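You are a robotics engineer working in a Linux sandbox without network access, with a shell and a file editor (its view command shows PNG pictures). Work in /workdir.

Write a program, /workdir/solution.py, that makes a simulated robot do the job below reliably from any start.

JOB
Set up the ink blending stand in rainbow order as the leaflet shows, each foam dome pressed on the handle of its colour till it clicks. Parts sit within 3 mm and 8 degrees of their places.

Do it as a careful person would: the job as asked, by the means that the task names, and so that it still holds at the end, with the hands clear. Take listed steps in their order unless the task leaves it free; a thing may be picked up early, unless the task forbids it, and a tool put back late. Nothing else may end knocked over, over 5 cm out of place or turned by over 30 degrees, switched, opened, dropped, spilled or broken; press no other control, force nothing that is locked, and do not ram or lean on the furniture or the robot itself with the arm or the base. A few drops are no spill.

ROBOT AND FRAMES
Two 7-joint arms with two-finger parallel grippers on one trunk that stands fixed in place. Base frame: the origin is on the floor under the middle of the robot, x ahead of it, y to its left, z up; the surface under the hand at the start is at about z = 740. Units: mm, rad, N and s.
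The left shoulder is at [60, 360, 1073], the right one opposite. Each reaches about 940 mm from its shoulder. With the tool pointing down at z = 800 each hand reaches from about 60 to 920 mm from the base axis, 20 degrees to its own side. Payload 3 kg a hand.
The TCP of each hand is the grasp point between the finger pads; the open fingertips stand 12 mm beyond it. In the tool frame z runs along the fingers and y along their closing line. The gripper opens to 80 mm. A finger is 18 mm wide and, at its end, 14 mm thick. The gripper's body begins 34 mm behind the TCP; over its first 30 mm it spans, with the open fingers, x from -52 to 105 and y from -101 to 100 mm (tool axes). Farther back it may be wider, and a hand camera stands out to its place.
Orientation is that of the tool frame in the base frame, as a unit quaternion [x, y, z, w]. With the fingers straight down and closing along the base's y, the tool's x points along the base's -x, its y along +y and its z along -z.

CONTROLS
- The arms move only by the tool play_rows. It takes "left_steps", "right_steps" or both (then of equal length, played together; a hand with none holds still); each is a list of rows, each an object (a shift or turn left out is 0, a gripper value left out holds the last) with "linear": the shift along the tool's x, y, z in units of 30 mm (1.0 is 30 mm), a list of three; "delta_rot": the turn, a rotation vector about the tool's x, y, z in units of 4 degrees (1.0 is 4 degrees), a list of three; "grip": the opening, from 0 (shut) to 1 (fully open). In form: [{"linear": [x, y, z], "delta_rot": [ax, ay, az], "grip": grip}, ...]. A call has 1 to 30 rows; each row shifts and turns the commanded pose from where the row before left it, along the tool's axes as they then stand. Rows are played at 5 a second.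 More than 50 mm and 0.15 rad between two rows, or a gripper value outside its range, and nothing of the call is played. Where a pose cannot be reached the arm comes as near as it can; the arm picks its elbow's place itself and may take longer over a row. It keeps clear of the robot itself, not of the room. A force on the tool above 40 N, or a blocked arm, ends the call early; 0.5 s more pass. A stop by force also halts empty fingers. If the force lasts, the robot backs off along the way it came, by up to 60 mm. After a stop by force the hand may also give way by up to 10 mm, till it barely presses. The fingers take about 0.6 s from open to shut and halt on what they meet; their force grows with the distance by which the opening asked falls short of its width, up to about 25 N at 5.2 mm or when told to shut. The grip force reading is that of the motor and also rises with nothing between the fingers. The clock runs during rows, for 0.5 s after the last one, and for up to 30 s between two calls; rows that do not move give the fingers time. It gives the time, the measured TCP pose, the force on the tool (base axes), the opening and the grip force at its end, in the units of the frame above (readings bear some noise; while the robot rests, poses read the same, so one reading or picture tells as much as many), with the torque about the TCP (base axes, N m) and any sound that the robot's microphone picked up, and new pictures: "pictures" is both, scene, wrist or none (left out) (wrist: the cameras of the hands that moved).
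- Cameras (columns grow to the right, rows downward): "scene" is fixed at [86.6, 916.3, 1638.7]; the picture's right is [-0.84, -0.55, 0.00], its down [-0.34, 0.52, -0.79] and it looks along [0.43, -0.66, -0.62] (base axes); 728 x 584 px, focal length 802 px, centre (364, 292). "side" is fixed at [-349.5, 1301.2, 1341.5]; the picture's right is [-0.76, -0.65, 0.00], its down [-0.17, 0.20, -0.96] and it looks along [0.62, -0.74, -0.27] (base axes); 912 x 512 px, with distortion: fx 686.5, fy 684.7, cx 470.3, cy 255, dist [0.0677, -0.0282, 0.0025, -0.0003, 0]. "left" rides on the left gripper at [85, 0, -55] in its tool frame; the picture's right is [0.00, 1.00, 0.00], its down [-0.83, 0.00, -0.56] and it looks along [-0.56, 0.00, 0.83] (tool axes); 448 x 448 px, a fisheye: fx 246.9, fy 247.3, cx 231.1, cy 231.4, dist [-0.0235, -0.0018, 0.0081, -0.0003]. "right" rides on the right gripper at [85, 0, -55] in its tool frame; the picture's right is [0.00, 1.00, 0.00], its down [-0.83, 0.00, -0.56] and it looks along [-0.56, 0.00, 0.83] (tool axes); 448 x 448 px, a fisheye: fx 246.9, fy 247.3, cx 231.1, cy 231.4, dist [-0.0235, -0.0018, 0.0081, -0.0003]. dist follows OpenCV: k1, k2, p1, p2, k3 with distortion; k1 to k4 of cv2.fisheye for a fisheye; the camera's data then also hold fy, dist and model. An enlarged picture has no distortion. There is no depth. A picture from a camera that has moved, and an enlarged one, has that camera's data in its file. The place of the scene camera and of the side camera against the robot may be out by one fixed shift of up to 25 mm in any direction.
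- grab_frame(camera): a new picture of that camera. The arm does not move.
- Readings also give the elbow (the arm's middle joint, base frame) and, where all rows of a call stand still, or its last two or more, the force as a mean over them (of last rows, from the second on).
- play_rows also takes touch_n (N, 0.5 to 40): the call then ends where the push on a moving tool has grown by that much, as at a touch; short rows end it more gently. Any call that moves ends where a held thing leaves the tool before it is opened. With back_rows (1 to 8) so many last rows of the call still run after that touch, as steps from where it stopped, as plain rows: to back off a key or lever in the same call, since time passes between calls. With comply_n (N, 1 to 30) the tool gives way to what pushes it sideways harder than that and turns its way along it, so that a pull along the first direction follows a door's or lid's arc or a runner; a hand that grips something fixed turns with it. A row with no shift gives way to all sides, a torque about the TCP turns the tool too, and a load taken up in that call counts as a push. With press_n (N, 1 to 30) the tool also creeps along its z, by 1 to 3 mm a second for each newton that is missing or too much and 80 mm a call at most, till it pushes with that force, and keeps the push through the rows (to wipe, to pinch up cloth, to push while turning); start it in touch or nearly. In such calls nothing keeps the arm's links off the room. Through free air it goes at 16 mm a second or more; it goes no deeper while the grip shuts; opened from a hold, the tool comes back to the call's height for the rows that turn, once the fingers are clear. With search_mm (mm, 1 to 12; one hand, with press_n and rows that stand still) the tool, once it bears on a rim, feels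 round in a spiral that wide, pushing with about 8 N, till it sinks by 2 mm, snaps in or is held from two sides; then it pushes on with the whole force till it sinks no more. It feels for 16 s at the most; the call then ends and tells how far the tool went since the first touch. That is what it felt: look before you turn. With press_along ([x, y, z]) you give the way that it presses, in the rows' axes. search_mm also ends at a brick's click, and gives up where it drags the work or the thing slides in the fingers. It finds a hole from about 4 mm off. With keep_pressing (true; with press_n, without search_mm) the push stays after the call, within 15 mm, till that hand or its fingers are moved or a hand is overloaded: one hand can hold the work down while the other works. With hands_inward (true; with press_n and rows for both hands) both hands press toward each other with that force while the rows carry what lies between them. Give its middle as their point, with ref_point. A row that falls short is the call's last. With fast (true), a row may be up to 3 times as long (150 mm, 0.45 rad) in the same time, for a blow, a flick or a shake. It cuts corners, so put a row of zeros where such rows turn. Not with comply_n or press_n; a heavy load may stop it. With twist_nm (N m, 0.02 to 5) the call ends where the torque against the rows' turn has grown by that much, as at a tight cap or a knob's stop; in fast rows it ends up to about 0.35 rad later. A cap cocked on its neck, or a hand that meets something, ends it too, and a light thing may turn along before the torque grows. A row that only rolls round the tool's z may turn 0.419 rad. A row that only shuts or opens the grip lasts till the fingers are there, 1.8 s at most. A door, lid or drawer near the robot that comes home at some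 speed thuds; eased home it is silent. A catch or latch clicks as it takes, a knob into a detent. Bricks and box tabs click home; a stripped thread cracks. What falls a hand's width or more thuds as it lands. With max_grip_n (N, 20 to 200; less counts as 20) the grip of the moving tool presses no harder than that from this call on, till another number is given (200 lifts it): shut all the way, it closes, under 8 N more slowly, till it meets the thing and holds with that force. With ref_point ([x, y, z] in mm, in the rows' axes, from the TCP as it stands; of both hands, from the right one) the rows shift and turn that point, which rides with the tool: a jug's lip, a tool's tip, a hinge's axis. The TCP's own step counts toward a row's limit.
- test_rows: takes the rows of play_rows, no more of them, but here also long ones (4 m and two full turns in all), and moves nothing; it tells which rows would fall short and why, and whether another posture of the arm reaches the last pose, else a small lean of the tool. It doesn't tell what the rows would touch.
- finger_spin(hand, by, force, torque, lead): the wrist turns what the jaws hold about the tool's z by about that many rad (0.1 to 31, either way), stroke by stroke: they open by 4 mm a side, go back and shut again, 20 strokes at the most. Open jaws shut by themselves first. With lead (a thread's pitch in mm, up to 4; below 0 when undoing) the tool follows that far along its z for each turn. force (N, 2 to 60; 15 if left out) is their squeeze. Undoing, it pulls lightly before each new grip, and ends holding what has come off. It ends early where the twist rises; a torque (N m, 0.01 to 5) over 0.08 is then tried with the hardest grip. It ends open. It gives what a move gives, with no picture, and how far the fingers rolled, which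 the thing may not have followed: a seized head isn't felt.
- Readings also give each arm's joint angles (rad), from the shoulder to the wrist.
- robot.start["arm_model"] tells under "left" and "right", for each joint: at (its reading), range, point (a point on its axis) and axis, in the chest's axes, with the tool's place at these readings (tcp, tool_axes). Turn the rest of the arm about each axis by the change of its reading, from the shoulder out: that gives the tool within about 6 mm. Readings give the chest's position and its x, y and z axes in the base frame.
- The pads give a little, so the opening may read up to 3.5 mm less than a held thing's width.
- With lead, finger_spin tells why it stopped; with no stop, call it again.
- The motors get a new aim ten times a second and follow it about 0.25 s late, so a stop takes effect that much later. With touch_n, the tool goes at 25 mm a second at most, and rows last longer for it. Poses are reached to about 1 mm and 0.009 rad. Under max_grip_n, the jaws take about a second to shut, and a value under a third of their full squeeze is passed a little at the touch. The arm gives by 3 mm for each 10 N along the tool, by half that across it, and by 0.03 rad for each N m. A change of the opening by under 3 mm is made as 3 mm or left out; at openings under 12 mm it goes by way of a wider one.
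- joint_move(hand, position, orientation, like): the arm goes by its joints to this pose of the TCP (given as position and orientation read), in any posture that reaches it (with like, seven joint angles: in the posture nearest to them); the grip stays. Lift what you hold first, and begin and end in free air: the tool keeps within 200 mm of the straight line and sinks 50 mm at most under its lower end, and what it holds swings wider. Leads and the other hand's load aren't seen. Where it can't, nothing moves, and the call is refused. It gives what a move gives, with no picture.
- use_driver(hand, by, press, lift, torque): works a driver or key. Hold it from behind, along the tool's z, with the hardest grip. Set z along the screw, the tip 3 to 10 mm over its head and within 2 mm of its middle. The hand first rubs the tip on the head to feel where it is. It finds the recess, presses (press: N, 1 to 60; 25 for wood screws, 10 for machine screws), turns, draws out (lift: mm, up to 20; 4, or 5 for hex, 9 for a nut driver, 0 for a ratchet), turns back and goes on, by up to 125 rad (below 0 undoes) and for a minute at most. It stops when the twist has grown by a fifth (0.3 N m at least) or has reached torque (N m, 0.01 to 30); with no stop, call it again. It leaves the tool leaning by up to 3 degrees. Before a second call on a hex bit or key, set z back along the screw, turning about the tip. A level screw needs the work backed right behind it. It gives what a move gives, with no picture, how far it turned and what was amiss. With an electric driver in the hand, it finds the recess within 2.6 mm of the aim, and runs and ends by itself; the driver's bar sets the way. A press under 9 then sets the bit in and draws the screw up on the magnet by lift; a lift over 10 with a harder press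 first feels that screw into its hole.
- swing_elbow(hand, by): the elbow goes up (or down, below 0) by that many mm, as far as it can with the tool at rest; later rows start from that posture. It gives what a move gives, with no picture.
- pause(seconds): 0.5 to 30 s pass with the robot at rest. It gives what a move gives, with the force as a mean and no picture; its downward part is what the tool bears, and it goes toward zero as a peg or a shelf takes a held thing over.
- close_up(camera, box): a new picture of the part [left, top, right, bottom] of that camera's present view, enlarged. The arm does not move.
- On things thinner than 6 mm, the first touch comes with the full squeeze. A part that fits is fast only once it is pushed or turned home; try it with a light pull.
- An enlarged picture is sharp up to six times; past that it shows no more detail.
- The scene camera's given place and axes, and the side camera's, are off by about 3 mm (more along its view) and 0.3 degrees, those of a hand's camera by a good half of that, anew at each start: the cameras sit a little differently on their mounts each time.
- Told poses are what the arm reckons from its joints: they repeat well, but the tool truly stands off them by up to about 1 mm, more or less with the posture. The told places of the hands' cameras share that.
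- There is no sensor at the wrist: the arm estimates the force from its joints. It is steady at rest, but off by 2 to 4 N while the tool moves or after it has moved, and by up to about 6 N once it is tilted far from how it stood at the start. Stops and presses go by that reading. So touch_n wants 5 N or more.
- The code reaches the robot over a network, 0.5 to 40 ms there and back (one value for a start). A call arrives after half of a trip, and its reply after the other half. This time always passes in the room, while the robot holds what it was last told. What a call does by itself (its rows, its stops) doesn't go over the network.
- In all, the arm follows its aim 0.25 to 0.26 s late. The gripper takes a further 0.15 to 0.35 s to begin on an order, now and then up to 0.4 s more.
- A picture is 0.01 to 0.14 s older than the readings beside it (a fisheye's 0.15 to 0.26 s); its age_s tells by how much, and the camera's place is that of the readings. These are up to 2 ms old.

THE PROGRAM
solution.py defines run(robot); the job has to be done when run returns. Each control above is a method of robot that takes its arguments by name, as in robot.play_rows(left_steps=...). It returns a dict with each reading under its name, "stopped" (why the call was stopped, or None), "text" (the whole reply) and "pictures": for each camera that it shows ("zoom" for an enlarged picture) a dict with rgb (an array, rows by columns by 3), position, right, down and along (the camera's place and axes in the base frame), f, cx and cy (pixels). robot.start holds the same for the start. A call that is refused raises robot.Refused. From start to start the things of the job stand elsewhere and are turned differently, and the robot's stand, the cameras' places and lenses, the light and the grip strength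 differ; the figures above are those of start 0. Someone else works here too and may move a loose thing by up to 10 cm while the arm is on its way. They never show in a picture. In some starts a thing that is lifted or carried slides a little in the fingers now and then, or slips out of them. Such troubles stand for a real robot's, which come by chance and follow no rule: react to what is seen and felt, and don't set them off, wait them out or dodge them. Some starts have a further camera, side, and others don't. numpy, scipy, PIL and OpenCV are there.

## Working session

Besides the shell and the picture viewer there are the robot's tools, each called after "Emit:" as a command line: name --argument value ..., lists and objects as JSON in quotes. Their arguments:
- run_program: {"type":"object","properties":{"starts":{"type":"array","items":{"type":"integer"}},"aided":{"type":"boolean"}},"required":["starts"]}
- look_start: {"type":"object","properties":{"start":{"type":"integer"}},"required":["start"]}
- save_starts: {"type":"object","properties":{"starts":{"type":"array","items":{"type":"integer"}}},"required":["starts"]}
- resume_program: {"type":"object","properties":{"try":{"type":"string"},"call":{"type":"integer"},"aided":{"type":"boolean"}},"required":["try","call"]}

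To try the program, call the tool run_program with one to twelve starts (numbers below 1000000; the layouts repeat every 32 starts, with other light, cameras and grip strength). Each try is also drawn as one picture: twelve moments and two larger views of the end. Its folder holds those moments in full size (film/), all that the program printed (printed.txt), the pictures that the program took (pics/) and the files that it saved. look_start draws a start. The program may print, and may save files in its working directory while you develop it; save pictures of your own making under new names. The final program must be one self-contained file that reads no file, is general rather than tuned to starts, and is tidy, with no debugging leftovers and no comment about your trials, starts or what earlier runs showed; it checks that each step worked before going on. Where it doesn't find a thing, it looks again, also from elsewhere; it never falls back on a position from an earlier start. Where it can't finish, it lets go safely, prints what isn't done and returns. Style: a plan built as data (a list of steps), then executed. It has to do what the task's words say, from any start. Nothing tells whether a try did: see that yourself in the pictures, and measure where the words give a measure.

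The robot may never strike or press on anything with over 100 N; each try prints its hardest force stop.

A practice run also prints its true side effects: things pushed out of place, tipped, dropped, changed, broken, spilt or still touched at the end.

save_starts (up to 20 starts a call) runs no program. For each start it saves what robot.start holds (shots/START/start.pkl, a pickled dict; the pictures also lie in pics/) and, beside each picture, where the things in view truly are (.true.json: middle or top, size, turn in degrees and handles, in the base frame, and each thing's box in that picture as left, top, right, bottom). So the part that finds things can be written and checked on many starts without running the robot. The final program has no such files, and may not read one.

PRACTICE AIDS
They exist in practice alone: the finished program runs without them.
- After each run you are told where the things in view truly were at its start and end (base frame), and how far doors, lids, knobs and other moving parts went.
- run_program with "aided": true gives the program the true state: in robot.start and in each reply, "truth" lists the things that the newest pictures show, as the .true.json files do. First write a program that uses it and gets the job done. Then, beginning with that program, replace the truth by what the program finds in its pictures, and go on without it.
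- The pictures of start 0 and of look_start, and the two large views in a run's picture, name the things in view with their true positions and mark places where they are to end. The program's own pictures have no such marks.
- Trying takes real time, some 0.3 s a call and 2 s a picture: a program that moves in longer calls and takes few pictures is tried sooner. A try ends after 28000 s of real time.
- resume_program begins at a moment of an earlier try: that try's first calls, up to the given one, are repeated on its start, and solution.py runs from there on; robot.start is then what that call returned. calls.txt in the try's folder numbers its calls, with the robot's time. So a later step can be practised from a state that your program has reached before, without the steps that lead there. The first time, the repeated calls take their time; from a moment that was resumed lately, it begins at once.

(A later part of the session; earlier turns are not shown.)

Emit:
run_program --starts '[77,80,96,97,99,100,104,106,107,109]'

```text
start 77: the program ran to its end; ended at 1193 s after 820 calls; force stops 0; side effects: none; picture: runs/026_start77/film.png
truly, at the start (base frame, mm): blending stand middle [605.0, -200.0, 754.0], turned -88.0 degrees; blending ink middle [721.0, -297.0, 752.0], turned -157.0 degrees; blending handle middle [677.0, 52.0, 783.0], turned -90.0 degrees; blending ink middle [700.0, -569.0, 761.0], turned -130.0 degrees; blending handle middle [747.0, -31.0, 754.0], turned -153.0 degrees; blending ink middle [890.0, -539.0, 752.0], turned -20.0 degrees; blending handle middle [613.0, 212.0, 783.0], turned 91.0 degrees; blending ink middle [696.0, -444.0, 761.0], turned -101.0 degrees; blending handle middle [696.0, -70.0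, 754.0], turned -34.0 degrees; blending ink middle [558.0, -632.0, 756.0], turned -4.0 degrees; blending handle middle [677.0, 120.0, 783.0], turned -90.0 degrees; blending ink middle [673.0, -500.0, 761.0], turned -92.0 degrees; blending handle middle [873.0, 96.0, 774.0], turned -159.0 degrees; foam dome middle [547.0, -489.0, 758.0], turned -12.0 degrees; foam dome middle [837.0, 201.0, 751.0], turned -156.0 degrees; foam dome middle [557.0, -431.0, 760.0], turned -107.0 degrees
truly, at the end (base frame, mm): blending stand middle [605.0, -200.0, 754.0], turned -89.0 degrees; blending ink middle [567.0, -71.0, 762.0], turned -179.0 degrees; blending handle middle [635.0, -69.0, 782.0], turned -105.0 degrees; blending ink middle [568.0, -123.0, 762.0], turned 3.0 degrees; blending handle middle [637.0, -121.0, 782.0], turned -9.0 degrees; blending ink middle [570.0, -175.0, 762.0], turned 1.0 degrees; blending handle middle [638.0, -174.0, 782.0], turned 66.0 degrees; blending ink middle [571.0, -226.0, 762.0], turned -89.0 degrees; blending handle middle [639.0, -225.0, 782.0], turned -24.0 degrees; blending ink middle [573.0, -278.0, 762.0], turned 1.0 degrees; blending handle middle [641.0, -277.0, 782.0], turned -121.0 degrees; blending ink middle [574.0, -331.0, 762.0], turned -88.0 degrees; blending handle middle [642.0, -329.0, 782.0], turned -165.0 degrees; foam dome middle [635.0, -69.0, 822.0], turned 25.0 degrees; foam dome middle [637.0, -121.0, 822.0], turned 170.0 degrees; foam dome middle [638.0, -174.0, 822.0], turned -79.0 degrees
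All parts are in their places.

start 80: the program ran to its end; ended at 700 s after 584 calls; force stops 0; side effects: none; picture: runs/026_start80/film.png
truly, at the start (base frame, mm): blending stand middle [625.0, -140.0, 754.0], turned -90.0 degrees; blending ink middle [665.0, -624.0, 752.0], turned -167.0 degrees; blending handle middle [653.0, 108.0, 783.0], turned -92.0 degrees; blending ink middle [704.0, -508.0, 761.0], turned -103.0 degrees; blending handle middle [879.0, 161.0, 774.0], turned -167.0 degrees; blending ink middle [727.0, -280.0, 752.0], turned -16.0 degrees; blending handle middle [689.0, 240.0, 783.0], turned 46.0 degrees; blending ink middle [671.0, -360.0, 761.0], turned 4.0 degrees; blending handle middle [702.0, 367.0, 774.0], turned 89.0 degrees; blending ink middle [869.0, -515.0, 752.0], turned 131.0 degrees; blending handle middle [622.0, 215.0, 783.0], turned -10.0 degrees; blending ink middle [683.0, -436.0, 761.0], turned 119.0 degrees; blending handle middle [747.0, 19.0, 774.0], turned 178.0 degrees; foam dome middle [581.0, -488.0, 760.0], turned 42.0 degrees; foam dome middle [889.0, 256.0, 751.0], turned 100.0 degrees; foam dome middle [574.0, -418.0, 760.0], turned -112.0 degrees
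truly, at the end (base frame, mm): blending stand middle [625.0, -140.0, 754.0], turned -90.0 degrees; blending ink middle [591.0, -10.0, 762.0], turned -180.0 degrees; blending handle middle [659.0, -10.0, 782.0], turned -102.0 degrees; blending ink middle [591.0, -62.0, 762.0], turned 0.0 degrees; blending handle middle [659.0, -62.0, 782.0], turned 170.0 degrees; blending ink middle [591.0, -114.0, 762.0], turned 89.0 degrees; blending handle middle [659.0, -114.0, 782.0], turned 17.0 degrees; blending ink middle [592.0, -166.0, 762.0], turned 0.0 degrees; blending handle middle [660.0, -166.0, 782.0], turned 52.0 degrees; blending ink middle [591.0, -218.0, 762.0], turned 90.0 degrees; blending handle middle [659.0, -218.0, 782.0], turned -23.0 degrees; blending ink middle [591.0, -271.0, 762.0], turned -180.0 degrees; blending handle middle [659.0, -270.0, 782.0], turned 159.0 degrees; foam dome middle [659.0, -10.0, 822.0], turned 89.0 degrees; foam dome middle [659.0, -62.0, 822.0], turned 56.0 degrees; foam dome middle [659.0, -114.0, 822.0], turned -96.0 degrees
All parts are in their places.

start 96: the program ran to its end; ended at 766 s after 605 calls; force stops 0; side effects: none; picture: runs/026_start96/film.png
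truly, at the start (base frame, mm): blending stand middle [571.0, -97.0, 754.0], turned 179.0 degrees; blending ink middle [870.0, -477.0, 752.0], turned -58.0 degrees; blending handle middle [625.0, 225.0, 783.0], turned -137.0 degrees; blending ink middle [615.0, -428.0, 761.0], turned -30.0 degrees; blending handle middle [777.0, 415.0, 774.0], turned 91.0 degrees; blending ink middle [536.0, -543.0, 752.0], turned -32.0 degrees; blending handle middle [677.0, 288.0, 783.0], turned -90.0 degrees; blending ink middle [696.0, -473.0, 761.0], turned 165.0 degrees; blending handle middle [669.0, 54.0, 774.0], turned -89.0 degrees; blending ink middle [541.0, -213.0, 752.0], turned -135.0 degrees; blending handle middle [677.0, 220.0, 783.0], turned -90.0 degrees; blending ink middle [714.0, -342.0, 761.0], turned 18.0 degrees; blending handle middle [664.0, 360.0, 774.0], turned -112.0 degrees; foam dome middle [525.0, -364.0, 751.0], turned 83.0 degrees; foam dome middle [863.0, 249.0, 751.0], turned 28.0 degrees; foam dome middle [600.0, -332.0, 760.0], turned -90.0 degrees
truly, at the end (base frame, mm): blending stand middle [571.0, -97.0, 754.0], turned 179.0 degrees; blending ink middle [701.0, -65.0, 762.0], turned -1.0 degrees; blending handle middle [700.0, -132.0, 782.0], turned 63.0 degrees; blending ink middle [650.0, -64.0, 762.0], turned 89.0 degrees; blending handle middle [648.0, -131.0, 782.0], turned 42.0 degrees; blending ink middle [597.0, -63.0, 762.0], turned -1.0 degrees; blending handle middle [597.0, -131.0, 782.0], turned -129.0 degrees; blending ink middle [545.0, -63.0, 762.0], turned 179.0 degrees; blending handle middle [544.0, -131.0, 782.0], turned -99.0 degrees; blending ink middle [494.0, -63.0, 762.0], turned -91.0 degrees; blending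 handle middle [492.0, -130.0, 782.0], turned -97.0 degrees; blending ink middle [441.0, -61.0, 762.0], turned 0.0 degrees; blending handle middle [440.0, -129.0, 782.0], turned -159.0 degrees; foam dome middle [700.0, -132.0, 822.0], turned 99.0 degrees; foam dome middle [648.0, -131.0, 822.0], turned 13.0 degrees; foam dome middle [597.0, -131.0, 822.0], turned -107.0 degrees
All parts are in their places.

start 97: the program ran to its end; ended at 829 s after 648 calls; force stops 0; side effects: none; picture: runs/026_start97/film.png
truly, at the start (base frame, mm): blending stand middle [604.0, -223.0, 754.0], turned 176.0 degrees; blending ink middle [775.0, -527.0, 761.0], turned 58.0 degrees; blending handle middle [631.0, 30.0, 783.0], turned 102.0 degrees; blending ink middle [633.0, -550.0, 761.0], turned 36.0 degrees; blending handle middle [741.0, 308.0, 774.0], turned 173.0 degrees; blending ink middle [754.0, -736.0, 752.0], turned 178.0 degrees; blending handle middle [677.0, 188.0, 783.0], turned -90.0 degrees; blending ink middle [679.0, -427.0, 761.0], turned 20.0 degrees; blending handle middle [515.0, -73.0, 774.0], turned -76.0 degrees; blending ink middle [873.0, -700.0, 752.0], turned 129.0 degrees; blending handle middle [650.0, 137.0, 783.0], turned 35.0 degrees; blending ink middle [686.0, -484.0, 761.0], turned -92.0 degrees; blending handle middle [935.0, 139.0, 774.0], turned 156.0 degrees; foam dome middle [526.0, -427.0, 751.0], turned -51.0 degrees; foam dome middle [578.0, -87.0, 751.0], turned -109.0 degrees; foam dome middle [611.0, -394.0, 760.0], turned -27.0 degrees
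truly, at the end (base frame, mm): blending stand middle [604.0, -223.0, 754.0], turned 176.0 degrees; blending ink middle [736.0, -198.0, 762.0], turned 176.0 degrees; blending handle middle [732.0, -265.0, 782.0], turned 77.0 degrees; blending ink middle [685.0, -195.0, 762.0], turned -4.0 degrees; blending handle middle [680.0, -263.0, 782.0], turned 100.0 degrees; blending ink middle [633.0, -191.0, 762.0], turned -95.0 degrees; blending handle middle [628.0, -259.0, 782.0], turned 166.0 degrees; blending ink middle [581.0, -188.0, 762.0], turned 85.0 degrees; blending handle middle [576.0, -256.0, 782.0], turned -101.0 degrees; blending ink middle [529.0, -185.0, 762.0], turned 86.0 degrees; blending handle middle [524.0, -252.0, 782.0], turned 8.0 degrees; blending ink middle [476.0, -181.0, 762.0], turned -94.0 degrees; blending handle middle [473.0, -248.0, 782.0], turned 173.0 degrees; foam dome middle [732.0, -265.0, 822.0], turned -40.0 degrees; foam dome middle [680.0, -263.0, 822.0], turned -110.0 degrees; foam dome middle [628.0, -259.0, 822.0], turned 14.0 degrees
All parts are in their places.

start 99: the program ran to its end; ended at 805 s after 639 calls; force stops 0; side effects: none; picture: runs/026_start99/film.png
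truly, at the start (base frame, mm): blending stand middle [625.0, -90.0, 754.0], turned -90.0 degrees; blending ink middle [740.0, -483.0, 761.0], turned -83.0 degrees; blending handle middle [677.0, 152.0, 783.0], turned -90.0 degrees; blending ink middle [650.0, -458.0, 761.0], turned 101.0 degrees; blending handle middle [511.0, 26.0, 774.0], turned 18.0 degrees; blending ink middle [867.0, -338.0, 752.0], turned 40.0 degrees; blending handle middle [677.0, 288.0, 783.0], turned -90.0 degrees; blending ink middle [673.0, -328.0, 761.0], turned -97.0 degrees; blending handle middle [959.0, 272.0, 774.0], turned 139.0 degrees; blending ink middle [509.0, -202.0, 752.0], turned -11.0 degrees; blending handle middle [620.0, 159.0, 783.0], turned -62.0 degrees; blending ink middle [609.0, -388.0, 761.0], turned 35.0 degrees; blending handle middle [481.0, 322.0, 774.0], turned 49.0 degrees; foam dome middle [526.0, -384.0, 751.0], turned 150.0 degrees; foam dome middle [756.0, 26.0, 751.0], turned 16.0 degrees; foam dome middle [548.0, -294.0, 758.0], turned 131.0 degrees
truly, at the end (base frame, mm): blending stand middle [625.0, -90.0, 754.0], turned -90.0 degrees; blending ink middle [591.0, 40.0, 762.0], turned -90.0 degrees; blending handle middle [659.0, 40.0, 782.0], turned -96.0 degrees; blending ink middle [591.0, -12.0, 762.0], turned -90.0 degrees; blending handle middle [659.0, -12.0, 782.0], turned 17.0 degrees; blending ink middle [591.0, -64.0, 762.0], turned 90.0 degrees; blending handle middle [658.0, -64.0, 782.0], turned -119.0 degrees; blending ink middle [591.0, -116.0, 762.0], turned -90.0 degrees; blending handle middle [659.0, -116.0, 782.0], turned 178.0 degrees; blending ink middle [590.0, -168.0, 762.0], turned 0.0 degrees; blending handle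 middle [658.0, -168.0, 782.0], turned -85.0 degrees; blending ink middle [591.0, -220.0, 762.0], turned 90.0 degrees; blending handle middle [659.0, -220.0, 782.0], turned 21.0 degrees; foam dome middle [659.0, 40.0, 822.0], turned -166.0 degrees; foam dome middle [659.0, -12.0, 822.0], turned 33.0 degrees; foam dome middle [658.0, -64.0, 822.0], turned 160.0 degrees
All parts are in their places.

start 100: the program ran to its end; ended at 809 s after 657 calls; force stops 0; side effects: none; picture: runs/026_start100/film.png
truly, at the start (base frame, mm): blending stand middle [596.0, -233.0, 754.0], turned -25.0 degrees; blending ink middle [761.0, -485.0, 761.0], turned 134.0 degrees; blending handle middle [664.0, 5.0, 783.0], turned -93.0 degrees; blending ink middle [712.0, -614.0, 761.0], turned -152.0 degrees; blending handle middle [855.0, 14.0, 774.0], turned 90.0 degrees; blending ink middle [723.0, -723.0, 752.0], turned 69.0 degrees; blending handle middle [671.0, 141.0, 783.0], turned -93.0 degrees; blending ink middle [643.0, -456.0, 761.0], turned 149.0 degrees; blending handle middle [706.0, 239.0, 774.0], turned -54.0 degrees; blending ink middle [785.0, -404.0, 752.0], turned 17.0 degrees; blending handle middle [624.0, 147.0, 783.0], turned 88.0 degrees; blending ink middle [619.0, -553.0, 761.0], turned -69.0 degrees; blending handle middle [763.0, 166.0, 783.0], turned 30.0 degrees; foam dome middle [545.0, -448.0, 757.0], turned -74.0 degrees; foam dome middle [540.0, 176.0, 757.0], turned -9.0 degrees; foam dome middle [548.0, -536.0, 758.0], turned -12.0 degrees
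truly, at the end (base frame, mm): blending stand middle [596.0, -233.0, 754.0], turned -25.0 degrees; blending ink middle [464.0, -208.0, 762.0], turned 155.0 degrees; blending handle middle [493.0, -147.0, 782.0], turned -108.0 degrees; blending ink middle [510.0, -230.0, 762.0], turned 155.0 degrees; blending handle middle [539.0, -169.0, 782.0], turned 24.0 degrees; blending ink middle [558.0, -252.0, 762.0], turned 155.0 degrees; blending handle middle [586.0, -191.0, 782.0], turned -116.0 degrees; blending ink middle [604.0, -274.0, 762.0], turned 155.0 degrees; blending handle middle [633.0, -212.0, 782.0], turned -87.0 degrees; blending ink middle [652.0, -296.0, 762.0], turned -25.0 degrees; blending handle middle [681.0, -235.0, 782.0], turned 40.0 degrees; blending ink middle [700.0, -318.0, 762.0], turned -25.0 degrees; blending handle middle [728.0, -257.0, 782.0], turned -47.0 degrees; foam dome middle [493.0, -147.0, 822.0], turned -36.0 degrees; foam dome middle [539.0, -169.0, 822.0], turned -49.0 degrees; foam dome middle [586.0, -191.0, 822.0], turned -6.0 degrees
All parts are in their places.

start 104: the program ran to its end; ended at 825 s after 622 calls; force stops 0; side effects: none; picture: runs/026_start104/film.png
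truly, at the start (base frame, mm): blending stand middle [635.0, -159.0, 754.0], turned -180.0 degrees; blending ink middle [562.0, -541.0, 752.0], turned -14.0 degrees; blending handle middle [702.0, 158.0, 783.0], turned -86.0 degrees; blending ink middle [759.0, -466.0, 761.0], turned -140.0 degrees; blending handle middle [736.0, -24.0, 774.0], turned -160.0 degrees; blending ink middle [883.0, -590.0, 752.0], turned -54.0 degrees; blending handle middle [693.0, 293.0, 783.0], turned -86.0 degrees; blending ink middle [723.0, -328.0, 761.0], turned -97.0 degrees; blending handle middle [592.0, 368.0, 754.0], turned 0.0 degrees; blending ink middle [715.0, -601.0, 752.0], turned -94.0 degrees; blending handle middle [697.0, 225.0, 783.0], turned -86.0 degrees; blending ink middle [693.0, -462.0, 761.0], turned 134.0 degrees; blending handle middle [953.0, 218.0, 774.0], turned -6.0 degrees; foam dome middle [651.0, -401.0, 760.0], turned -131.0 degrees; foam dome middle [801.0, 333.0, 757.0], turned 61.0 degrees; foam dome middle [636.0, -317.0, 760.0], turned -67.0 degrees
truly, at the end (base frame, mm): blending stand middle [635.0, -159.0, 754.0], turned -180.0 degrees; blending ink middle [765.0, -125.0, 762.0], turned 90.0 degrees; blending handle middle [765.0, -193.0, 782.0], turned -106.0 degrees; blending ink middle [712.0, -125.0, 762.0], turned 179.0 degrees; blending handle middle [713.0, -193.0, 782.0], turned -169.0 degrees; blending ink middle [927.0, -670.0, 752.0], turned -52.0 degrees; blending handle middle [661.0, -193.0, 782.0], turned 91.0 degrees; blending ink middle [609.0, -125.0, 762.0], turned 0.0 degrees; blending handle middle [609.0, -193.0, 782.0], turned 104.0 degrees; blending ink middle [557.0, -125.0, 762.0], turned 1.0 degrees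; blending handle middle [556.0, -193.0, 782.0], turned -99.0 degrees; blending ink middle [505.0, -125.0, 762.0], turned 180.0 degrees; blending handle middle [504.0, -193.0, 782.0], turned 17.0 degrees; foam dome middle [765.0, -193.0, 822.0], turned -114.0 degrees; foam dome middle [713.0, -193.0, 822.0], turned 32.0 degrees; foam dome middle [661.0, -193.0, 822.0], turned -39.0 degrees
Not done: yellow ink

start 106: the program ran to its end; ended at 816 s after 613 calls; force stops 0; side effects: none; picture: runs/026_start106/film.png
truly, at the start (base frame, mm): blending stand middle [625.0, -190.0, 754.0], turned -90.0 degrees; blending ink middle [603.0, -632.0, 757.0], turned 78.0 degrees; blending handle middle [620.0, 112.0, 783.0], turned 158.0 degrees; blending ink middle [673.0, -572.0, 761.0], turned -90.0 degrees; blending handle middle [892.0, 100.0, 774.0], turned 88.0 degrees; blending ink middle [735.0, -317.0, 752.0], turned -88.0 degrees; blending handle middle [638.0, 198.0, 783.0], turned -4.0 degrees; blending ink middle [673.0, -428.0, 761.0], turned -97.0 degrees; blending handle middle [778.0, -62.0, 774.0], turned 49.0 degrees; blending ink middle [923.0, -479.0, 752.0], turned -125.0 degrees; blending handle middle [677.0, 120.0, 783.0], turned -90.0 degrees; blending ink middle [618.0, -521.0, 761.0], turned 25.0 degrees; blending handle middle [720.0, 9.0, 783.0], turned -77.0 degrees; foam dome middle [520.0, -388.0, 751.0], turned -48.0 degrees; foam dome middle [690.0, 275.0, 751.0], turned -153.0 degrees; foam dome middle [505.0, -565.0, 751.0], turned 47.0 degrees
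truly, at the end (base frame, mm): blending stand middle [625.0, -190.0, 754.0], turned -90.0 degrees; blending ink middle [591.0, -59.0, 762.0], turned -180.0 degrees; blending handle middle [659.0, -60.0, 782.0], turned 150.0 degrees; blending ink middle [591.0, -112.0, 762.0], turned -90.0 degrees; blending handle middle [659.0, -112.0, 782.0], turned 115.0 degrees; blending ink middle [592.0, -163.0, 762.0], turned 0.0 degrees; blending handle middle [659.0, -164.0, 782.0], turned -30.0 degrees; blending ink middle [592.0, -216.0, 762.0], turned -89.0 degrees; blending handle middle [659.0, -216.0, 782.0], turned 67.0 degrees; blending ink middle [923.0, -479.0, 752.0], turned -125.0 degrees; blending handle middle [659.0, -267.0, 782.0], turned -119.0 degrees; blending ink middle [591.0, -320.0, 762.0], turned 0.0 degrees; blending handle middle [659.0, -319.0, 782.0], turned -105.0 degrees; foam dome middle [659.0, -60.0, 822.0], turned -16.0 degrees; foam dome middle [659.0, -112.0, 822.0], turned 177.0 degrees; foam dome middle [659.0, -164.0, 822.0], turned 94.0 degrees
Not done: blue ink

start 107: the program ran to its end; ended at 903 s after 690 calls; force stops 0; side effects: none; picture: runs/026_start107/film.png
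truly, at the start (base frame, mm): blending stand middle [625.0, -190.0, 754.0], turned -90.0 degrees; blending ink middle [908.0, -515.0, 752.0], turned -126.0 degrees; blending handle middle [628.0, 114.0, 783.0], turned 8.0 degrees; blending ink middle [673.0, -572.0, 761.0], turned -90.0 degrees; blending handle middle [740.0, 292.0, 774.0], turned 105.0 degrees; blending ink middle [714.0, -700.0, 752.0], turned -113.0 degrees; blending handle middle [704.0, 202.0, 783.0], turned 76.0 degrees; blending ink middle [673.0, -428.0, 761.0], turned -97.0 degrees; blending handle middle [767.0, 39.0, 783.0], turned 48.0 degrees; blending ink middle [731.0, -290.0, 752.0], turned 173.0 degrees; blending handle middle [623.0, 181.0, 783.0], turned -113.0 degrees; blending ink middle [704.0, -497.0, 761.0], turned -43.0 degrees; blending handle middle [915.0, 132.0, 774.0], turned -86.0 degrees; foam dome middle [600.0, -568.0, 760.0], turned -90.0 degrees; foam dome middle [739.0, -41.0, 751.0], turned -9.0 degrees; foam dome middle [569.0, -395.0, 760.0], turned 7.0 degrees
truly, at the end (base frame, mm): blending stand middle [625.0, -190.0, 754.0], turned -90.0 degrees; blending ink middle [591.0, -59.0, 762.0], turned 90.0 degrees; blending handle middle [659.0, -60.0, 782.0], turned -8.0 degrees; blending ink middle [591.0, -111.0, 762.0], turned 0.0 degrees; blending handle middle [659.0, -112.0, 782.0], turned 73.0 degrees; blending ink middle [592.0, -164.0, 762.0], turned -90.0 degrees; blending handle middle [659.0, -164.0, 782.0], turned 52.0 degrees; blending ink middle [592.0, -215.0, 762.0], turned -91.0 degrees; blending handle middle [659.0, -215.0, 782.0], turned 56.0 degrees; blending ink middle [592.0, -267.0, 762.0], turned -90.0 degrees; blending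 handle middle [659.0, -268.0, 782.0], turned -151.0 degrees; blending ink middle [591.0, -319.0, 762.0], turned 0.0 degrees; blending handle middle [659.0, -319.0, 782.0], turned -51.0 degrees; foam dome middle [659.0, -60.0, 822.0], turned -45.0 degrees; foam dome middle [659.0, -112.0, 822.0], turned -38.0 degrees; foam dome middle [659.0, -164.0, 822.0], turned 21.0 degrees
All parts are in their places.

start 109: the program ran to its end; ended at 1213 s after 825 calls; force stops 0; side effects: none; picture: runs/026_start109/film.png
truly, at the start (base frame, mm): blending stand middle [605.0, -200.0, 754.0], turned -88.0 degrees; blending ink middle [721.0, -297.0, 752.0], turned -157.0 degrees; blending handle middle [677.0, 52.0, 783.0], turned -90.0 degrees; blending ink middle [700.0, -569.0, 761.0], turned -130.0 degrees; blending handle middle [747.0, -31.0, 754.0], turned -153.0 degrees; blending ink middle [890.0, -539.0, 752.0], turned -20.0 degrees; blending handle middle [613.0, 212.0, 783.0], turned 91.0 degrees; blending ink middle [696.0, -444.0, 761.0], turned -101.0 degrees; blending handle middle [696.0, -70.0, 754.0], turned -34.0 degrees; blending ink middle [558.0, -632.0, 756.0], turned -4.0 degrees; blending handle middle [677.0, 120.0, 783.0], turned -90.0 degrees; blending ink middle [673.0, -500.0, 761.0], turned -92.0 degrees; blending handle middle [873.0, 96.0, 774.0], turned -159.0 degrees; foam dome middle [547.0, -489.0, 758.0], turned -12.0 degrees; foam dome middle [837.0, 201.0, 751.0], turned -156.0 degrees; foam dome middle [557.0, -431.0, 760.0], turned -107.0 degrees
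truly, at the end (base frame, mm): blending stand middle [605.0, -200.0, 754.0], turned -88.0 degrees; blending ink middle [567.0, -71.0, 762.0], turned -179.0 degrees; blending handle middle [635.0, -69.0, 782.0], turned -67.0 degrees; blending ink middle [569.0, -123.0, 762.0], turned 1.0 degrees; blending handle middle [637.0, -121.0, 782.0], turned -1.0 degrees; blending ink middle [570.0, -174.0, 762.0], turned 2.0 degrees; blending handle middle [638.0, -173.0, 782.0], turned 59.0 degrees; blending ink middle [572.0, -226.0, 762.0], turned -88.0 degrees; blending handle middle [640.0, -225.0, 782.0], turned -21.0 degrees; blending ink middle [573.0, -279.0, 762.0], turned 1.0 degrees; blending handle middle [642.0, -277.0, 782.0], turned -120.0 degrees; blending ink middle [575.0, -331.0, 762.0], turned -90.0 degrees; blending handle middle [643.0, -329.0, 782.0], turned 88.0 degrees; foam dome middle [635.0, -69.0, 822.0], turned 36.0 degrees; foam dome middle [637.0, -121.0, 822.0], turned -178.0 degrees; foam dome middle [638.0, -173.0, 822.0], turned -80.0 degrees
All parts are in their places.
```

```bash
cd /workdir; n=$(grep -n "^yellow ink" runs/026_start104/log.txt | head -1 | cut -d: -f1); sed -n "$n,$((n+14))p" runs/026_start104/log.txt | cut -c1-160; echo; n=$(grep -n "^blue ink" runs/026_start106/log.txt | head -1 | cut -d: -f1); sed -n "$n,$((n+10))p" runs/026_start106/log.txt | cut -c1-160; echo; grep -h -A3 "grasp.*c1[0-9]" runs/026*/log.txt | grep -A1 -B2 shut | grep -v "^--" | cut -c1-130 | head -50
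```

```text
yellow ink  t 80.9 q3 [-0.4, 0.0] real 150
    grasp right c5.9 [881.0, -588.0, 770.0] tilt 25 roll -81 bend 34 o48 direct
    seen yellow ink [882.7, -589.3, 740.4] tilt 0.1 sup 1.0 moved 2.0
    grasp right c9.2 [880.0, -585.0, 760.0] tilt 36 roll 96 bend 23 o48
    seen yellow ink [882.3, -588.5, 739.5] tilt 4.4 sup 1.0 moved 1.3
    grasp right c8.4 [880.0, -585.0, 759.0] tilt 37 roll 96 bend 21 o48
    seen yellow ink [868.3, -602.5, 739.5] tilt 4.4 sup 0.0 moved 19.8
    studied yellow ink [927.0, -670.0, 752.0] 3 sup [0.98] ([925.9, -669.1, 752.1], [-0.01, 0.0, 1.0])
green ink  t 115.2 q3 [-0.4, -0.2] real 205
    grasp right c0.4 [722.0, -327.0, 776.0] tilt 3 roll -54 bend 34 o48 direct
    seen green ink [722.7, -327.7, 749.2] tilt 0.1 sup 1.0 moved 1.3
    grasp right c0.3 [723.0, -328.0, 776.0] tilt 0 roll -54 bend 36 o48 direct
    seen green ink [723.1, -327.9, 749.1] tilt 0.2 sup 1.0 moved 0.5
    shut 35.2 21.1 at [0.3, 0.1, -0.4]
    hold [0.4, -0.2, 26.4] [0.4, -0.2, 26.4] axis [-0.1, 0.0] was [0.3, -0.1, 26.6] sup 0.81 w 35.2

blue ink  t 153.0 q3 [-0.4, 0.1] real 270
    grasp right c17.7 [915.0, -484.0, 764.0] tilt 36 roll 12 bend 27 o53
    seen blue ink [922.2, -480.4, 739.0] tilt 1.1 sup 1.0 moved 0.8
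    grasp right c18.5 [916.0, -485.0, 762.0] tilt 36 roll 10 bend 32 o53
    seen blue ink [923.4, -479.7, 737.7] tilt 2.7 sup 0.73 moved 1.9
    studied blue ink [929.0, -480.0, 749.0] 3 sup [0.98] ([921.2, -480.8, 752.5], [-0.01, -0.0, 1.0])
    grasp right c18.6 [915.0, -485.0, 763.0] tilt 37 roll 11 bend 31 o53
    seen blue ink [922.7, -480.1, 739.0] tilt 1.5 sup 1.0 moved 2.1
purple ink  t 188.7 q3 [-0.4, 0.2] real 326
    grasp right c1.0 [616.0, -521.0, 775.0] tilt 5 roll -3 bend 19 o48 direct
    seen purple ink [618.0, -521.4, 748.5] tilt 0.6 sup 1.0 moved 0.6

    grasp left c12.2 [948.0, 220.0, 803.0] tilt 41 roll 41 bend 16 o43
    seen purple handle [953.1, 218.7, 739.9] tilt 1.0 sup 0.81 moved 0.2
    shut 30.8 20.7 at [-0.1, -0.1, 0.1]
    hold [37.4, -0.2, 49.8] [37.4, -0.2, 49.9] axis [-38.4, 0.3] was [37.7, 0.3, 50.6] sup 1.0 w 30.8
    grasp right c14.1 [902.0, -517.0, 761.0] tilt 36 roll -12 bend 21 o62
    seen red ink [912.4, -512.3, 737.0] tilt 0.0 sup 0.59 moved 6.4
    shut 48.3 36.9 at [0.5, 0.1, 0.6]
    hold [7.4, -0.4, 21.8] [8.6, -0.4, 21.0] axis [-33.7, 0.1] was [8.8, 0.2, 20.6] sup 0.94 w 48.3
    grasp right c15.3 [884.0, -542.0, 764.0] tilt 30 roll 7 bend 27 o62
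    seen yellow ink [890.1, -538.8, 740.0] tilt 0.2 sup 0.71 moved 0.2
    shut 36.8 20.4 at [0.4, -0.4, 0.2]
    hold [0.3, 5.0, 31.4] [0.3, 5.0, 31.4] axis [-40.3, -6.1] was [6.0, 2.3, 23.7] sup 1.0 w 36.8
    grasp right c12.5 [738.0, -8.0, 760.0] tilt 23 roll 38 bend 57 o31 direct
    seen orange handle [734.1, 1.1, 750.0] tilt 84.1 sup 0.74 moved 0.4
    shut 18.6 21.2 at [1.0, 0.3, 2.2]
    hold [-15.6, 0.4, 9.5] [-14.2, 0.4, 8.6] axis [55.4, 1.0] was [-14.0, 1.3, 7.4] sup 0.66 w 18.6
    grasp right c16.3 [883.0, -544.0, 762.0] tilt 36 roll 5 bend 33 o62
    seen yellow ink [895.5, -533.4, 734.3] tilt 0.0 sup 0.57 moved 8.8
    shut 35.1 21.5 at [0.6, 0.4, -0.1]
    hold [0.1, 0.7, 32.3] [0.1, 0.7, 32.3] axis [-40.6, 0.2] was [7.5, 0.0, 24.2] sup 0.92 w 35.1
    grasp right c13.7 [738.0, -8.0, 756.0] tilt 17 roll 28 bend 66 o36 direct
    seen orange handle [734.0, 1.2, 748.8] tilt 84.1 sup 0.71 moved 0.2
    shut 19.2 21.9 at [0.1, -0.7, -0.7]
    hold [-12.0, 0.3, 4.4] [-12.5, 0.3, 4.7] axis [56.1, 0.5] was [-12.2, 2.1, 3.6] sup 0.69 w 18.9
    grasp right c11.5 [867.0, -693.0, 763.0] tilt 42 roll 106 bend 15 o48
    seen blue ink [872.8, -700.3, 739.7] tilt 0.4 sup 1.0 moved 0.7
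    shut 36.1 35.9 at [0.1, 0.1, -0.3]
    hold [-7.7, 0.2, 23.6] [-8.0, 0.2, 23.9] axis [38.6, -0.3] was [-7.8, 0.3, 23.8] sup 1.0 w 36.1
    grasp left c11.5 [929.0, 140.0, 803.0] tilt 41 roll 49 bend 15 o43
    seen purple handle [934.8, 138.6, 740.1] tilt 1.7 sup 0.72 moved 0.2
    shut 30.8 35.9 at [0.2, -0.5, -0.6]
    hold [37.0, 0.6, 50.3] [37.4, 0.6, 50.0] axis [-38.3, -0.8] was [37.3, 0.7, 49.9] sup 0.99 w 30.8
    grasp left c12.6 [953.0, 274.0, 802.0] tilt 48 roll 31 bend 8 o43
    seen green handle [960.0, 271.7, 739.6] tilt 2.4 sup 0.98 moved 0.7
    shut 30.7 37.0 at [-0.2, 0.5, -0.6]
    hold [41.6, -0.5, 45.0] [41.2, -0.5, 45.2] axis [-42.9, 0.6] was [41.2, -0.3, 46.0] sup 0.94 w 30.7
```

```bash
cd /workdir && wc -l src/*.py && cat src/50_grasps.py
```

```text
   122 src/00_head.py
   170 src/10_shapes.py
   345 src/20_vision.py
   312 src/30_world.py
   193 src/40_arm.py
   238 src/50_grasps.py
   642 src/60_job.py
  2022 total

# ---------------------------------------------------------------- choosing grasps and places

@dataclass(frozen=True)
class Grip:
    """How one kind of part is taken; heights count from the part's base, and angles are in degrees."""
    bands: tuple        # (height, width) of the places for the pads; all but the first serve on a lying part only
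    play: float         # how far the middle of the pads may be off a band
    squeeze: float      # the opening asked for while the part is held
    turns: int          # the number of ways round in which it may be held
    skews: tuple        # (about its axis, across it): how the jaws may be askew when nothing else will do
    seat_tips: float    # height of the fingertips when it is taken to its seat
    seat_pitch: int     # how far the tool may then be pitched against the part
    seat_drop: float    # how far above its seat the fingers may be held up
    rim: float          # how far above its seat it first meets it
    caught: float       # how far above its seat it is so well in that it may be let go

    @property
    def width(self):
        return self.bands[0][1]

    @property
    def empty(self):
        """The opening under which there is nothing between the fingers."""
        return max(self.squeeze + 0.7, 10)


GRIPS = {
    "ink": Grip(((12, 36),), 15, 0, 4, tuple(product((0, -10, 10, -20, 20, -32, 32, 45), (0, -8, 8, -15, 15))),
                15, 20, 7.5, 8, 5.5),
    "handle": Grip(((56.3, 31.6), (20, 19.8), (11, 19.8)), 7, 0, 36, tuple(product([0], (0, -11, 11, -22, 22))),
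                   48, 20, 4, 20, 12),
    "dome": Grip(((10, 31.7),), 6, 22, 24, ((0, 0), (0, -10), (0, 10)), 2.5, 20, 4, 8, 5),
}
GAP = 6.0
HAND_BOXES = (((-22, -102, -100), (22, 102, -34)), ((-53, -13, -83), (-29, 13, -44)), ((20, -14, -100), (112, 14, -68)),
              ((73, -14, -68), (96, 14, -47)), ((-46, -90, -150), (46, 90, -108)), ((-50, -50, -270), (50, 50, -150)))
FINGER_BOXES = (((-9, 0, -6), (9, 14, 12)), ((-10, 5, -14), (10, 20, -6)), ((-11, 8, -34), (11, 26, -14)))
HAND = np.concatenate([box_skin(*box, 12) for box in HAND_BOXES])
FINGER_SKIN = np.concatenate([box_skin(*box, 5) for box in FINGER_BOXES])
FOREARM = 65 * unit(box_skin((-1, -1, -1), (1, 1, 0), 0.4))


@dataclass
class Option:
    """A pose for one arm's tool, to take a part or to put it somewhere."""
    cost: float
    arm: Arm
    pose: np.ndarray
    opening: float = 0.0
    direct: bool = False


def spins(kind):
    count = GRIPS[kind].turns
    return np.array([frame(axes=turn(Z * 2 * np.pi * k / count)) for k in range(count)])


def carry_all(poses, points):
    return points @ poses[:, :3, :3].swapaxes(1, 2) + poses[:, None, :3, 3]


def finger_points(opening):
    return np.vstack([(FINGER_SKIN + Y * opening / 2) * [1, side, 1] for side in (1, -1)])


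def is_upset(hold):
    """Whether a part is held so far off its axis that this hand cannot stand it up."""
    return bool(hold[2, 2] > -0.48)


def room_between(hold, other, shut):
    """The least gap between two hands with these holds on one part, as either of them comes or goes."""
    gaps, opened = [], finger_points(shut + 2 * GAP)[::3]
    hand = np.vstack([HAND[HAND[:, 2] > -110][::2], opened])
    skin = np.vstack([finger_points(shut)[::2], hand, opened - Z * 12, opened - Z * 26])
    for still, moving in ((hold, other), (other, hold)):
        points = carry(np.linalg.inv(still) @ moving, skin)
        folded = np.where(Y, np.abs(points) - shut / 2, points)
        gaps += [-box_depth(points, *box).max() for box in HAND_BOXES]
        gaps += [-box_depth(folded, *box).max() for box in FINGER_BOXES]
    return min(gaps)


def meetings(arms, holds, place):
    """Costs and pairs of tool poses with which both arms have their holds on a part at a place."""
    level = turn(swing(unit(holds[1][:3, 2] - holds[0][:3, 2]), Y * arms[0].sign))
    poses = np.array([frame(place, turn(Y * angle * DEG) @ level) @ frame(-holds[0][:3, 3]) @ holds
                      for angle in range(0, 360, 15)])
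    return [(sum((arm.roll(pose) - arm.sign * 70 * DEG) ** 2 + 8 * pose[2, 2] for arm, pose in zip(arms, pair)), pair)
            for pair in poses]


def rate(arm, poses, relief, opening, most_lift, part=None):
    """Lift tool poses clear of the relief; returns the costs and poses of those that will do.

    `part` is the relief of a part that the fingers have to pass on their way down.
    """
    poses = poses[(np.linalg.norm(arm.wrist(poses) - arm.shoulder, axis=1) < 722) & (poses[:, 2, 2] < -0.46)]
    poses = poses[(abs(arm.roll(poses)) < 160 * DEG) & (arm.bend(poses) > -25 * DEG)]
    fingers = finger_points(opening)
    poses = poses[relief.overlap(carry_all(poses, fingers[::3]), 1.5) < most_lift]
    wrist = arm.wrist(poses)
    forearm = [(wrist + unit(arm.shoulder - wrist) * along)[:, None] + FOREARM for along in (0, 80, 160)]
    points = np.concatenate([carry_all(poses, np.vstack([HAND, fingers])), *forearm], 1)
    tight, fair, ample = (np.maximum(relief.overlap(points, margin) + 1.5, 0) for margin in (1.5, 4.5, 9))
    lift = np.where(fair <= most_lift, fair, tight)
    stretch = np.linalg.norm(wrist + np.outer(lift, Z) - arm.shoulder, axis=1)
    good = (lift <= most_lift) & (stretch < 718)
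    if part is not None:
        good &= part.overlap(points, 1.5) <= lift
    poses[:, 2, 3] += lift
    sight = carry_all(poses, np.linspace(0.25, 0.9, 12)[:, None] * CAMERA) + Z * np.linspace(0, 25, 12)[:, None]
    lean = np.arccos(np.clip(-poses[:, 2, 2], -1, 1))
    costs = (1.2 * lean + 5 * np.maximum(lean - 40 * DEG, 0) + 0.25 * lift + 4.0 * (fair > lift) + (ample > lift + 1)
             + 1.5 * (relief.overlap(sight, 4.5) > 0) + np.maximum(stretch - 695, 0) ** 2 / 120
             + 4 * np.maximum(abs(arm.roll(poses)) - 130 * DEG, 0) + 4 * np.maximum(10 * DEG - arm.bend(poses), 0))
    return costs[good], poses[good]


def effort(arm, poses):
    """A small cost for turning the hand away from how it stands."""
    turning = np.abs(arm.roll(poses) - arm.roll(arm.pose)) + np.linalg.norm(poses[:, :3, 2] - arm.pose[:3, 2], axis=1)
    return 0.1 * turning + 0.8 * np.minimum(turning / (12 * DEG), 1)


class Planner:
    """Finds ways to take one part and to put it in its seat or, failing that, on a free spot.

    A hold is the tool's pose in the frame of the part.
    """

    def __init__(self, world, arms, part, lumps=()):
        self.world, self.arms, self.part, self.grip = world, arms, part, GRIPS[part.kind]
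        self.relief = Relief(world.solids(but=part) + list(lumps))

    def places(self, arm, hold, targets, drop):
        """Costs and tool poses for putting the part, held this way, on the targets."""
        poses = (np.reshape(targets, (-1, 1, 4, 4)) @ spins(self.part.kind) @ hold).reshape(-1, 4, 4)
        return rate(arm, poses, self.relief, self.grip.width + 8, drop)

    def seatings(self, arm, hold):
        return self.places(arm, hold, [self.world.seat(self.part)], self.grip.seat_drop)

    def standings(self, arm, hold):
        return self.places(arm, hold, self.spots, 4 if self.part.kind == "handle" else 18)

    def layings(self, arm, hold):
        """Costs and poses of a tool that hangs straight down and lays the part, any way up, on a free spot."""
        height = max(carry(np.linalg.inv(hold), self.part.shape.skin)[:, 2].max(), 14)
        poses = [frame(spot[:3, 3] + Z * height, turn(Z * yaw * DEG) @ DOWN)
                 for spot, yaw in product(self.spots, range(0, 360, 30))]
        return rate(arm, np.reshape(poses, (-1, 4, 4)), self.relief, min(arm.width + 8, 80), 5)

    def takeovers(self, hold):
        """Costs and holds with which the other hand can take the part out of this hold."""
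        square = 0 if self.part.kind == "ink" else np.arctan2(hold[1, 1], hold[0, 1])
        upright = next(own for own, _, _, cost in self.seating_holds() if cost == 0)
        holds = np.array([frame(axes=turn(Z * square) @ quarter) @ upright for quarter in quarter_turns()])
        room = np.array([room_between(hold, other, self.grip.width) for other in holds])
        return 8 / room[room > 2], holds[room > 2]

    def seat_is_free(self):
        """Whether the part can be brought into its seat at all."""
        taken = self.world.loose_near(self.world.seat(self.part)[:3, 3], 34, self.part)
        return not taken and any(len(self.seatings(arm, hold)[0])
                                 for (hold, *_), arm in product(self.seating_holds(), self.arms))

    @cached_property
    def spots(self):
        """Poses on bare table from which the part is easier to take on."""
        places = AREA[::6, ::6].reshape(-1, 3)
        bare = cv2.erode(self.world.bare.astype(np.uint8), np.ones((19, 19)))[::6, ::6].ravel() > 0
        places = places[bare & (places[:, 0] > 345) & (places[:, 1] < 430)]
        room = sum(self.relief.overlap(places[:, None], margin) < 1 for margin in (30, 48, 66, 90))
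        seat = self.world.seat(self.part)
        last = min(self.arms, key=lambda arm: np.linalg.norm(seat[:3, 3] - arm.shoulder))
        far = np.linalg.norm((places - last.shoulder)[:, :2], axis=1) > 740
        cost = np.linalg.norm(places - seat[:3, 3], axis=1) / 250 - room + 99 * (far | (room < 1))
        spots = []
        while len(spots) < 4 and cost.min() < 50:
            spots.append(frame(places[cost.argmin()], seat[:3, :3]))
            cost = cost + 1.5 * (np.linalg.norm(places - spots[-1][:3, 3], axis=1) < 120) + 99 * (cost == cost.min())
        return spots

    def seating_holds(self):
        """Holds as (hold, opening, most lift, cost)."""
        grip = self.grip
        for pitch in np.arange(-grip.seat_pitch, grip.seat_pitch + 1, 10) * DEG:
            height = grip.seat_tips + 12 * np.cos(pitch) + 9 * abs(np.sin(pitch))
            yield frame(Z * height, turn(Y * pitch) @ DOWN), grip.width + 2 * GAP, 1.5, 4.5 * abs(pitch)

    def moving_holds(self, skews):
        """Holds that serve to move the part on, if not to seat it; keeping back from the band gains reach."""
        grip, tilt = self.grip, tilt_of(self.part.pose) / DEG
        pitches = [p for p in range(-180, 180, 6) if abs(abs(p) - tilt) <= 60]
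        for (height, width), (skew, roll), pitch, share in product(
                grip.bands if 45 < tilt < 135 else grip.bands[:1], skews, pitches, (0, 0.4, 0.8)):
            axes = Rotation.from_euler("ZXY", (skew, roll, pitch), degrees=True).as_matrix() @ DOWN
            askew, play = np.hypot(skew, roll), grip.play - width / 2 * abs(axes[2, 1] * axes[2, 2])
            yield (frame(Z * height, axes) @ frame(-Z * (3 + share * play)), width + 2 * GAP + 0.45 * min(askew, 35),
                   max((1 - share) * play, 1.5), 0.2 * share * play + 0.1 * abs(skew) + 0.2 * abs(roll))

    def endwise_holds(self):
        """Holds on the two ends of a lying handle, with which the tool can lean out far across it."""
        if self.part.kind == "handle" and 45 * DEG < tilt_of(self.part.pose) < 135 * DEG:
            for angles in product((-90, 90), (0, -9, 9), (0, -7, 7)):
                axes = Rotation.from_euler("XZX", angles, degrees=True).as_matrix()
                yield frame(self.part.shape.middle, axes) @ frame(-Z * 3), 80, 6, 0.2 * abs(angles[1])

    def grasps(self, direct=True):
        """Options for taking the part, the best first; with `direct` false, none that lead to its seat."""
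        grip, own, options = self.grip, Relief(self.part.lumps()), []
        ways = [(0, self.seating_holds())] * direct
        ways += [(5, self.moving_holds(grip.skews[:1])), (7, self.moving_holds(grip.skews[1:])),
                 (9, self.endwise_holds())]
        turned = self.part.pose @ spins(self.part.kind)
        for base, holds in ways:
            if min((option.cost for option in options), default=np.inf) < base + 2.5:
                continue
            for (hold, opening, most_lift, extra), arm in product(holds, self.arms):
                costs, poses = rate(arm, turned @ hold, self.relief, opening, most_lift, own)
                if len(costs):
                    onward = (self.seatings(arm, hold) if base == 0 else
                              self.takeovers(hold) if is_upset(hold) else self.standings(arm, hold))
                    costs += base + extra + effort(arm, poses) + onward[0].min(initial=10 if base else np.inf)
                    for miss in self.part.misses:
                        costs += 3.0 * (np.linalg.norm(poses[:, :3, :3] - miss[:3, :3], axis=(1, 2)) < 0.5)
                    options += [Option(cost, arm, pose, opening, direct and (base == 0 or is_upset(hold)))
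                                for cost, pose in zip(costs, poses) if cost < np.inf]
        return sorted(options, key=lambda option: option.cost)

    def follow(self, option, moved):
        """The same grasp on the part after its pose was corrected by `moved`, or None if it is blocked now."""
        pose = shifted(option.pose, carry(moved, option.pose[:3, 3]) - option.pose[:3, 3])
        _, poses = rate(option.arm, pose[None], self.relief, option.opening, 3.0, Relief(self.part.lumps()))
        return replace(option, pose=poses[0]) if len(poses) else None
```

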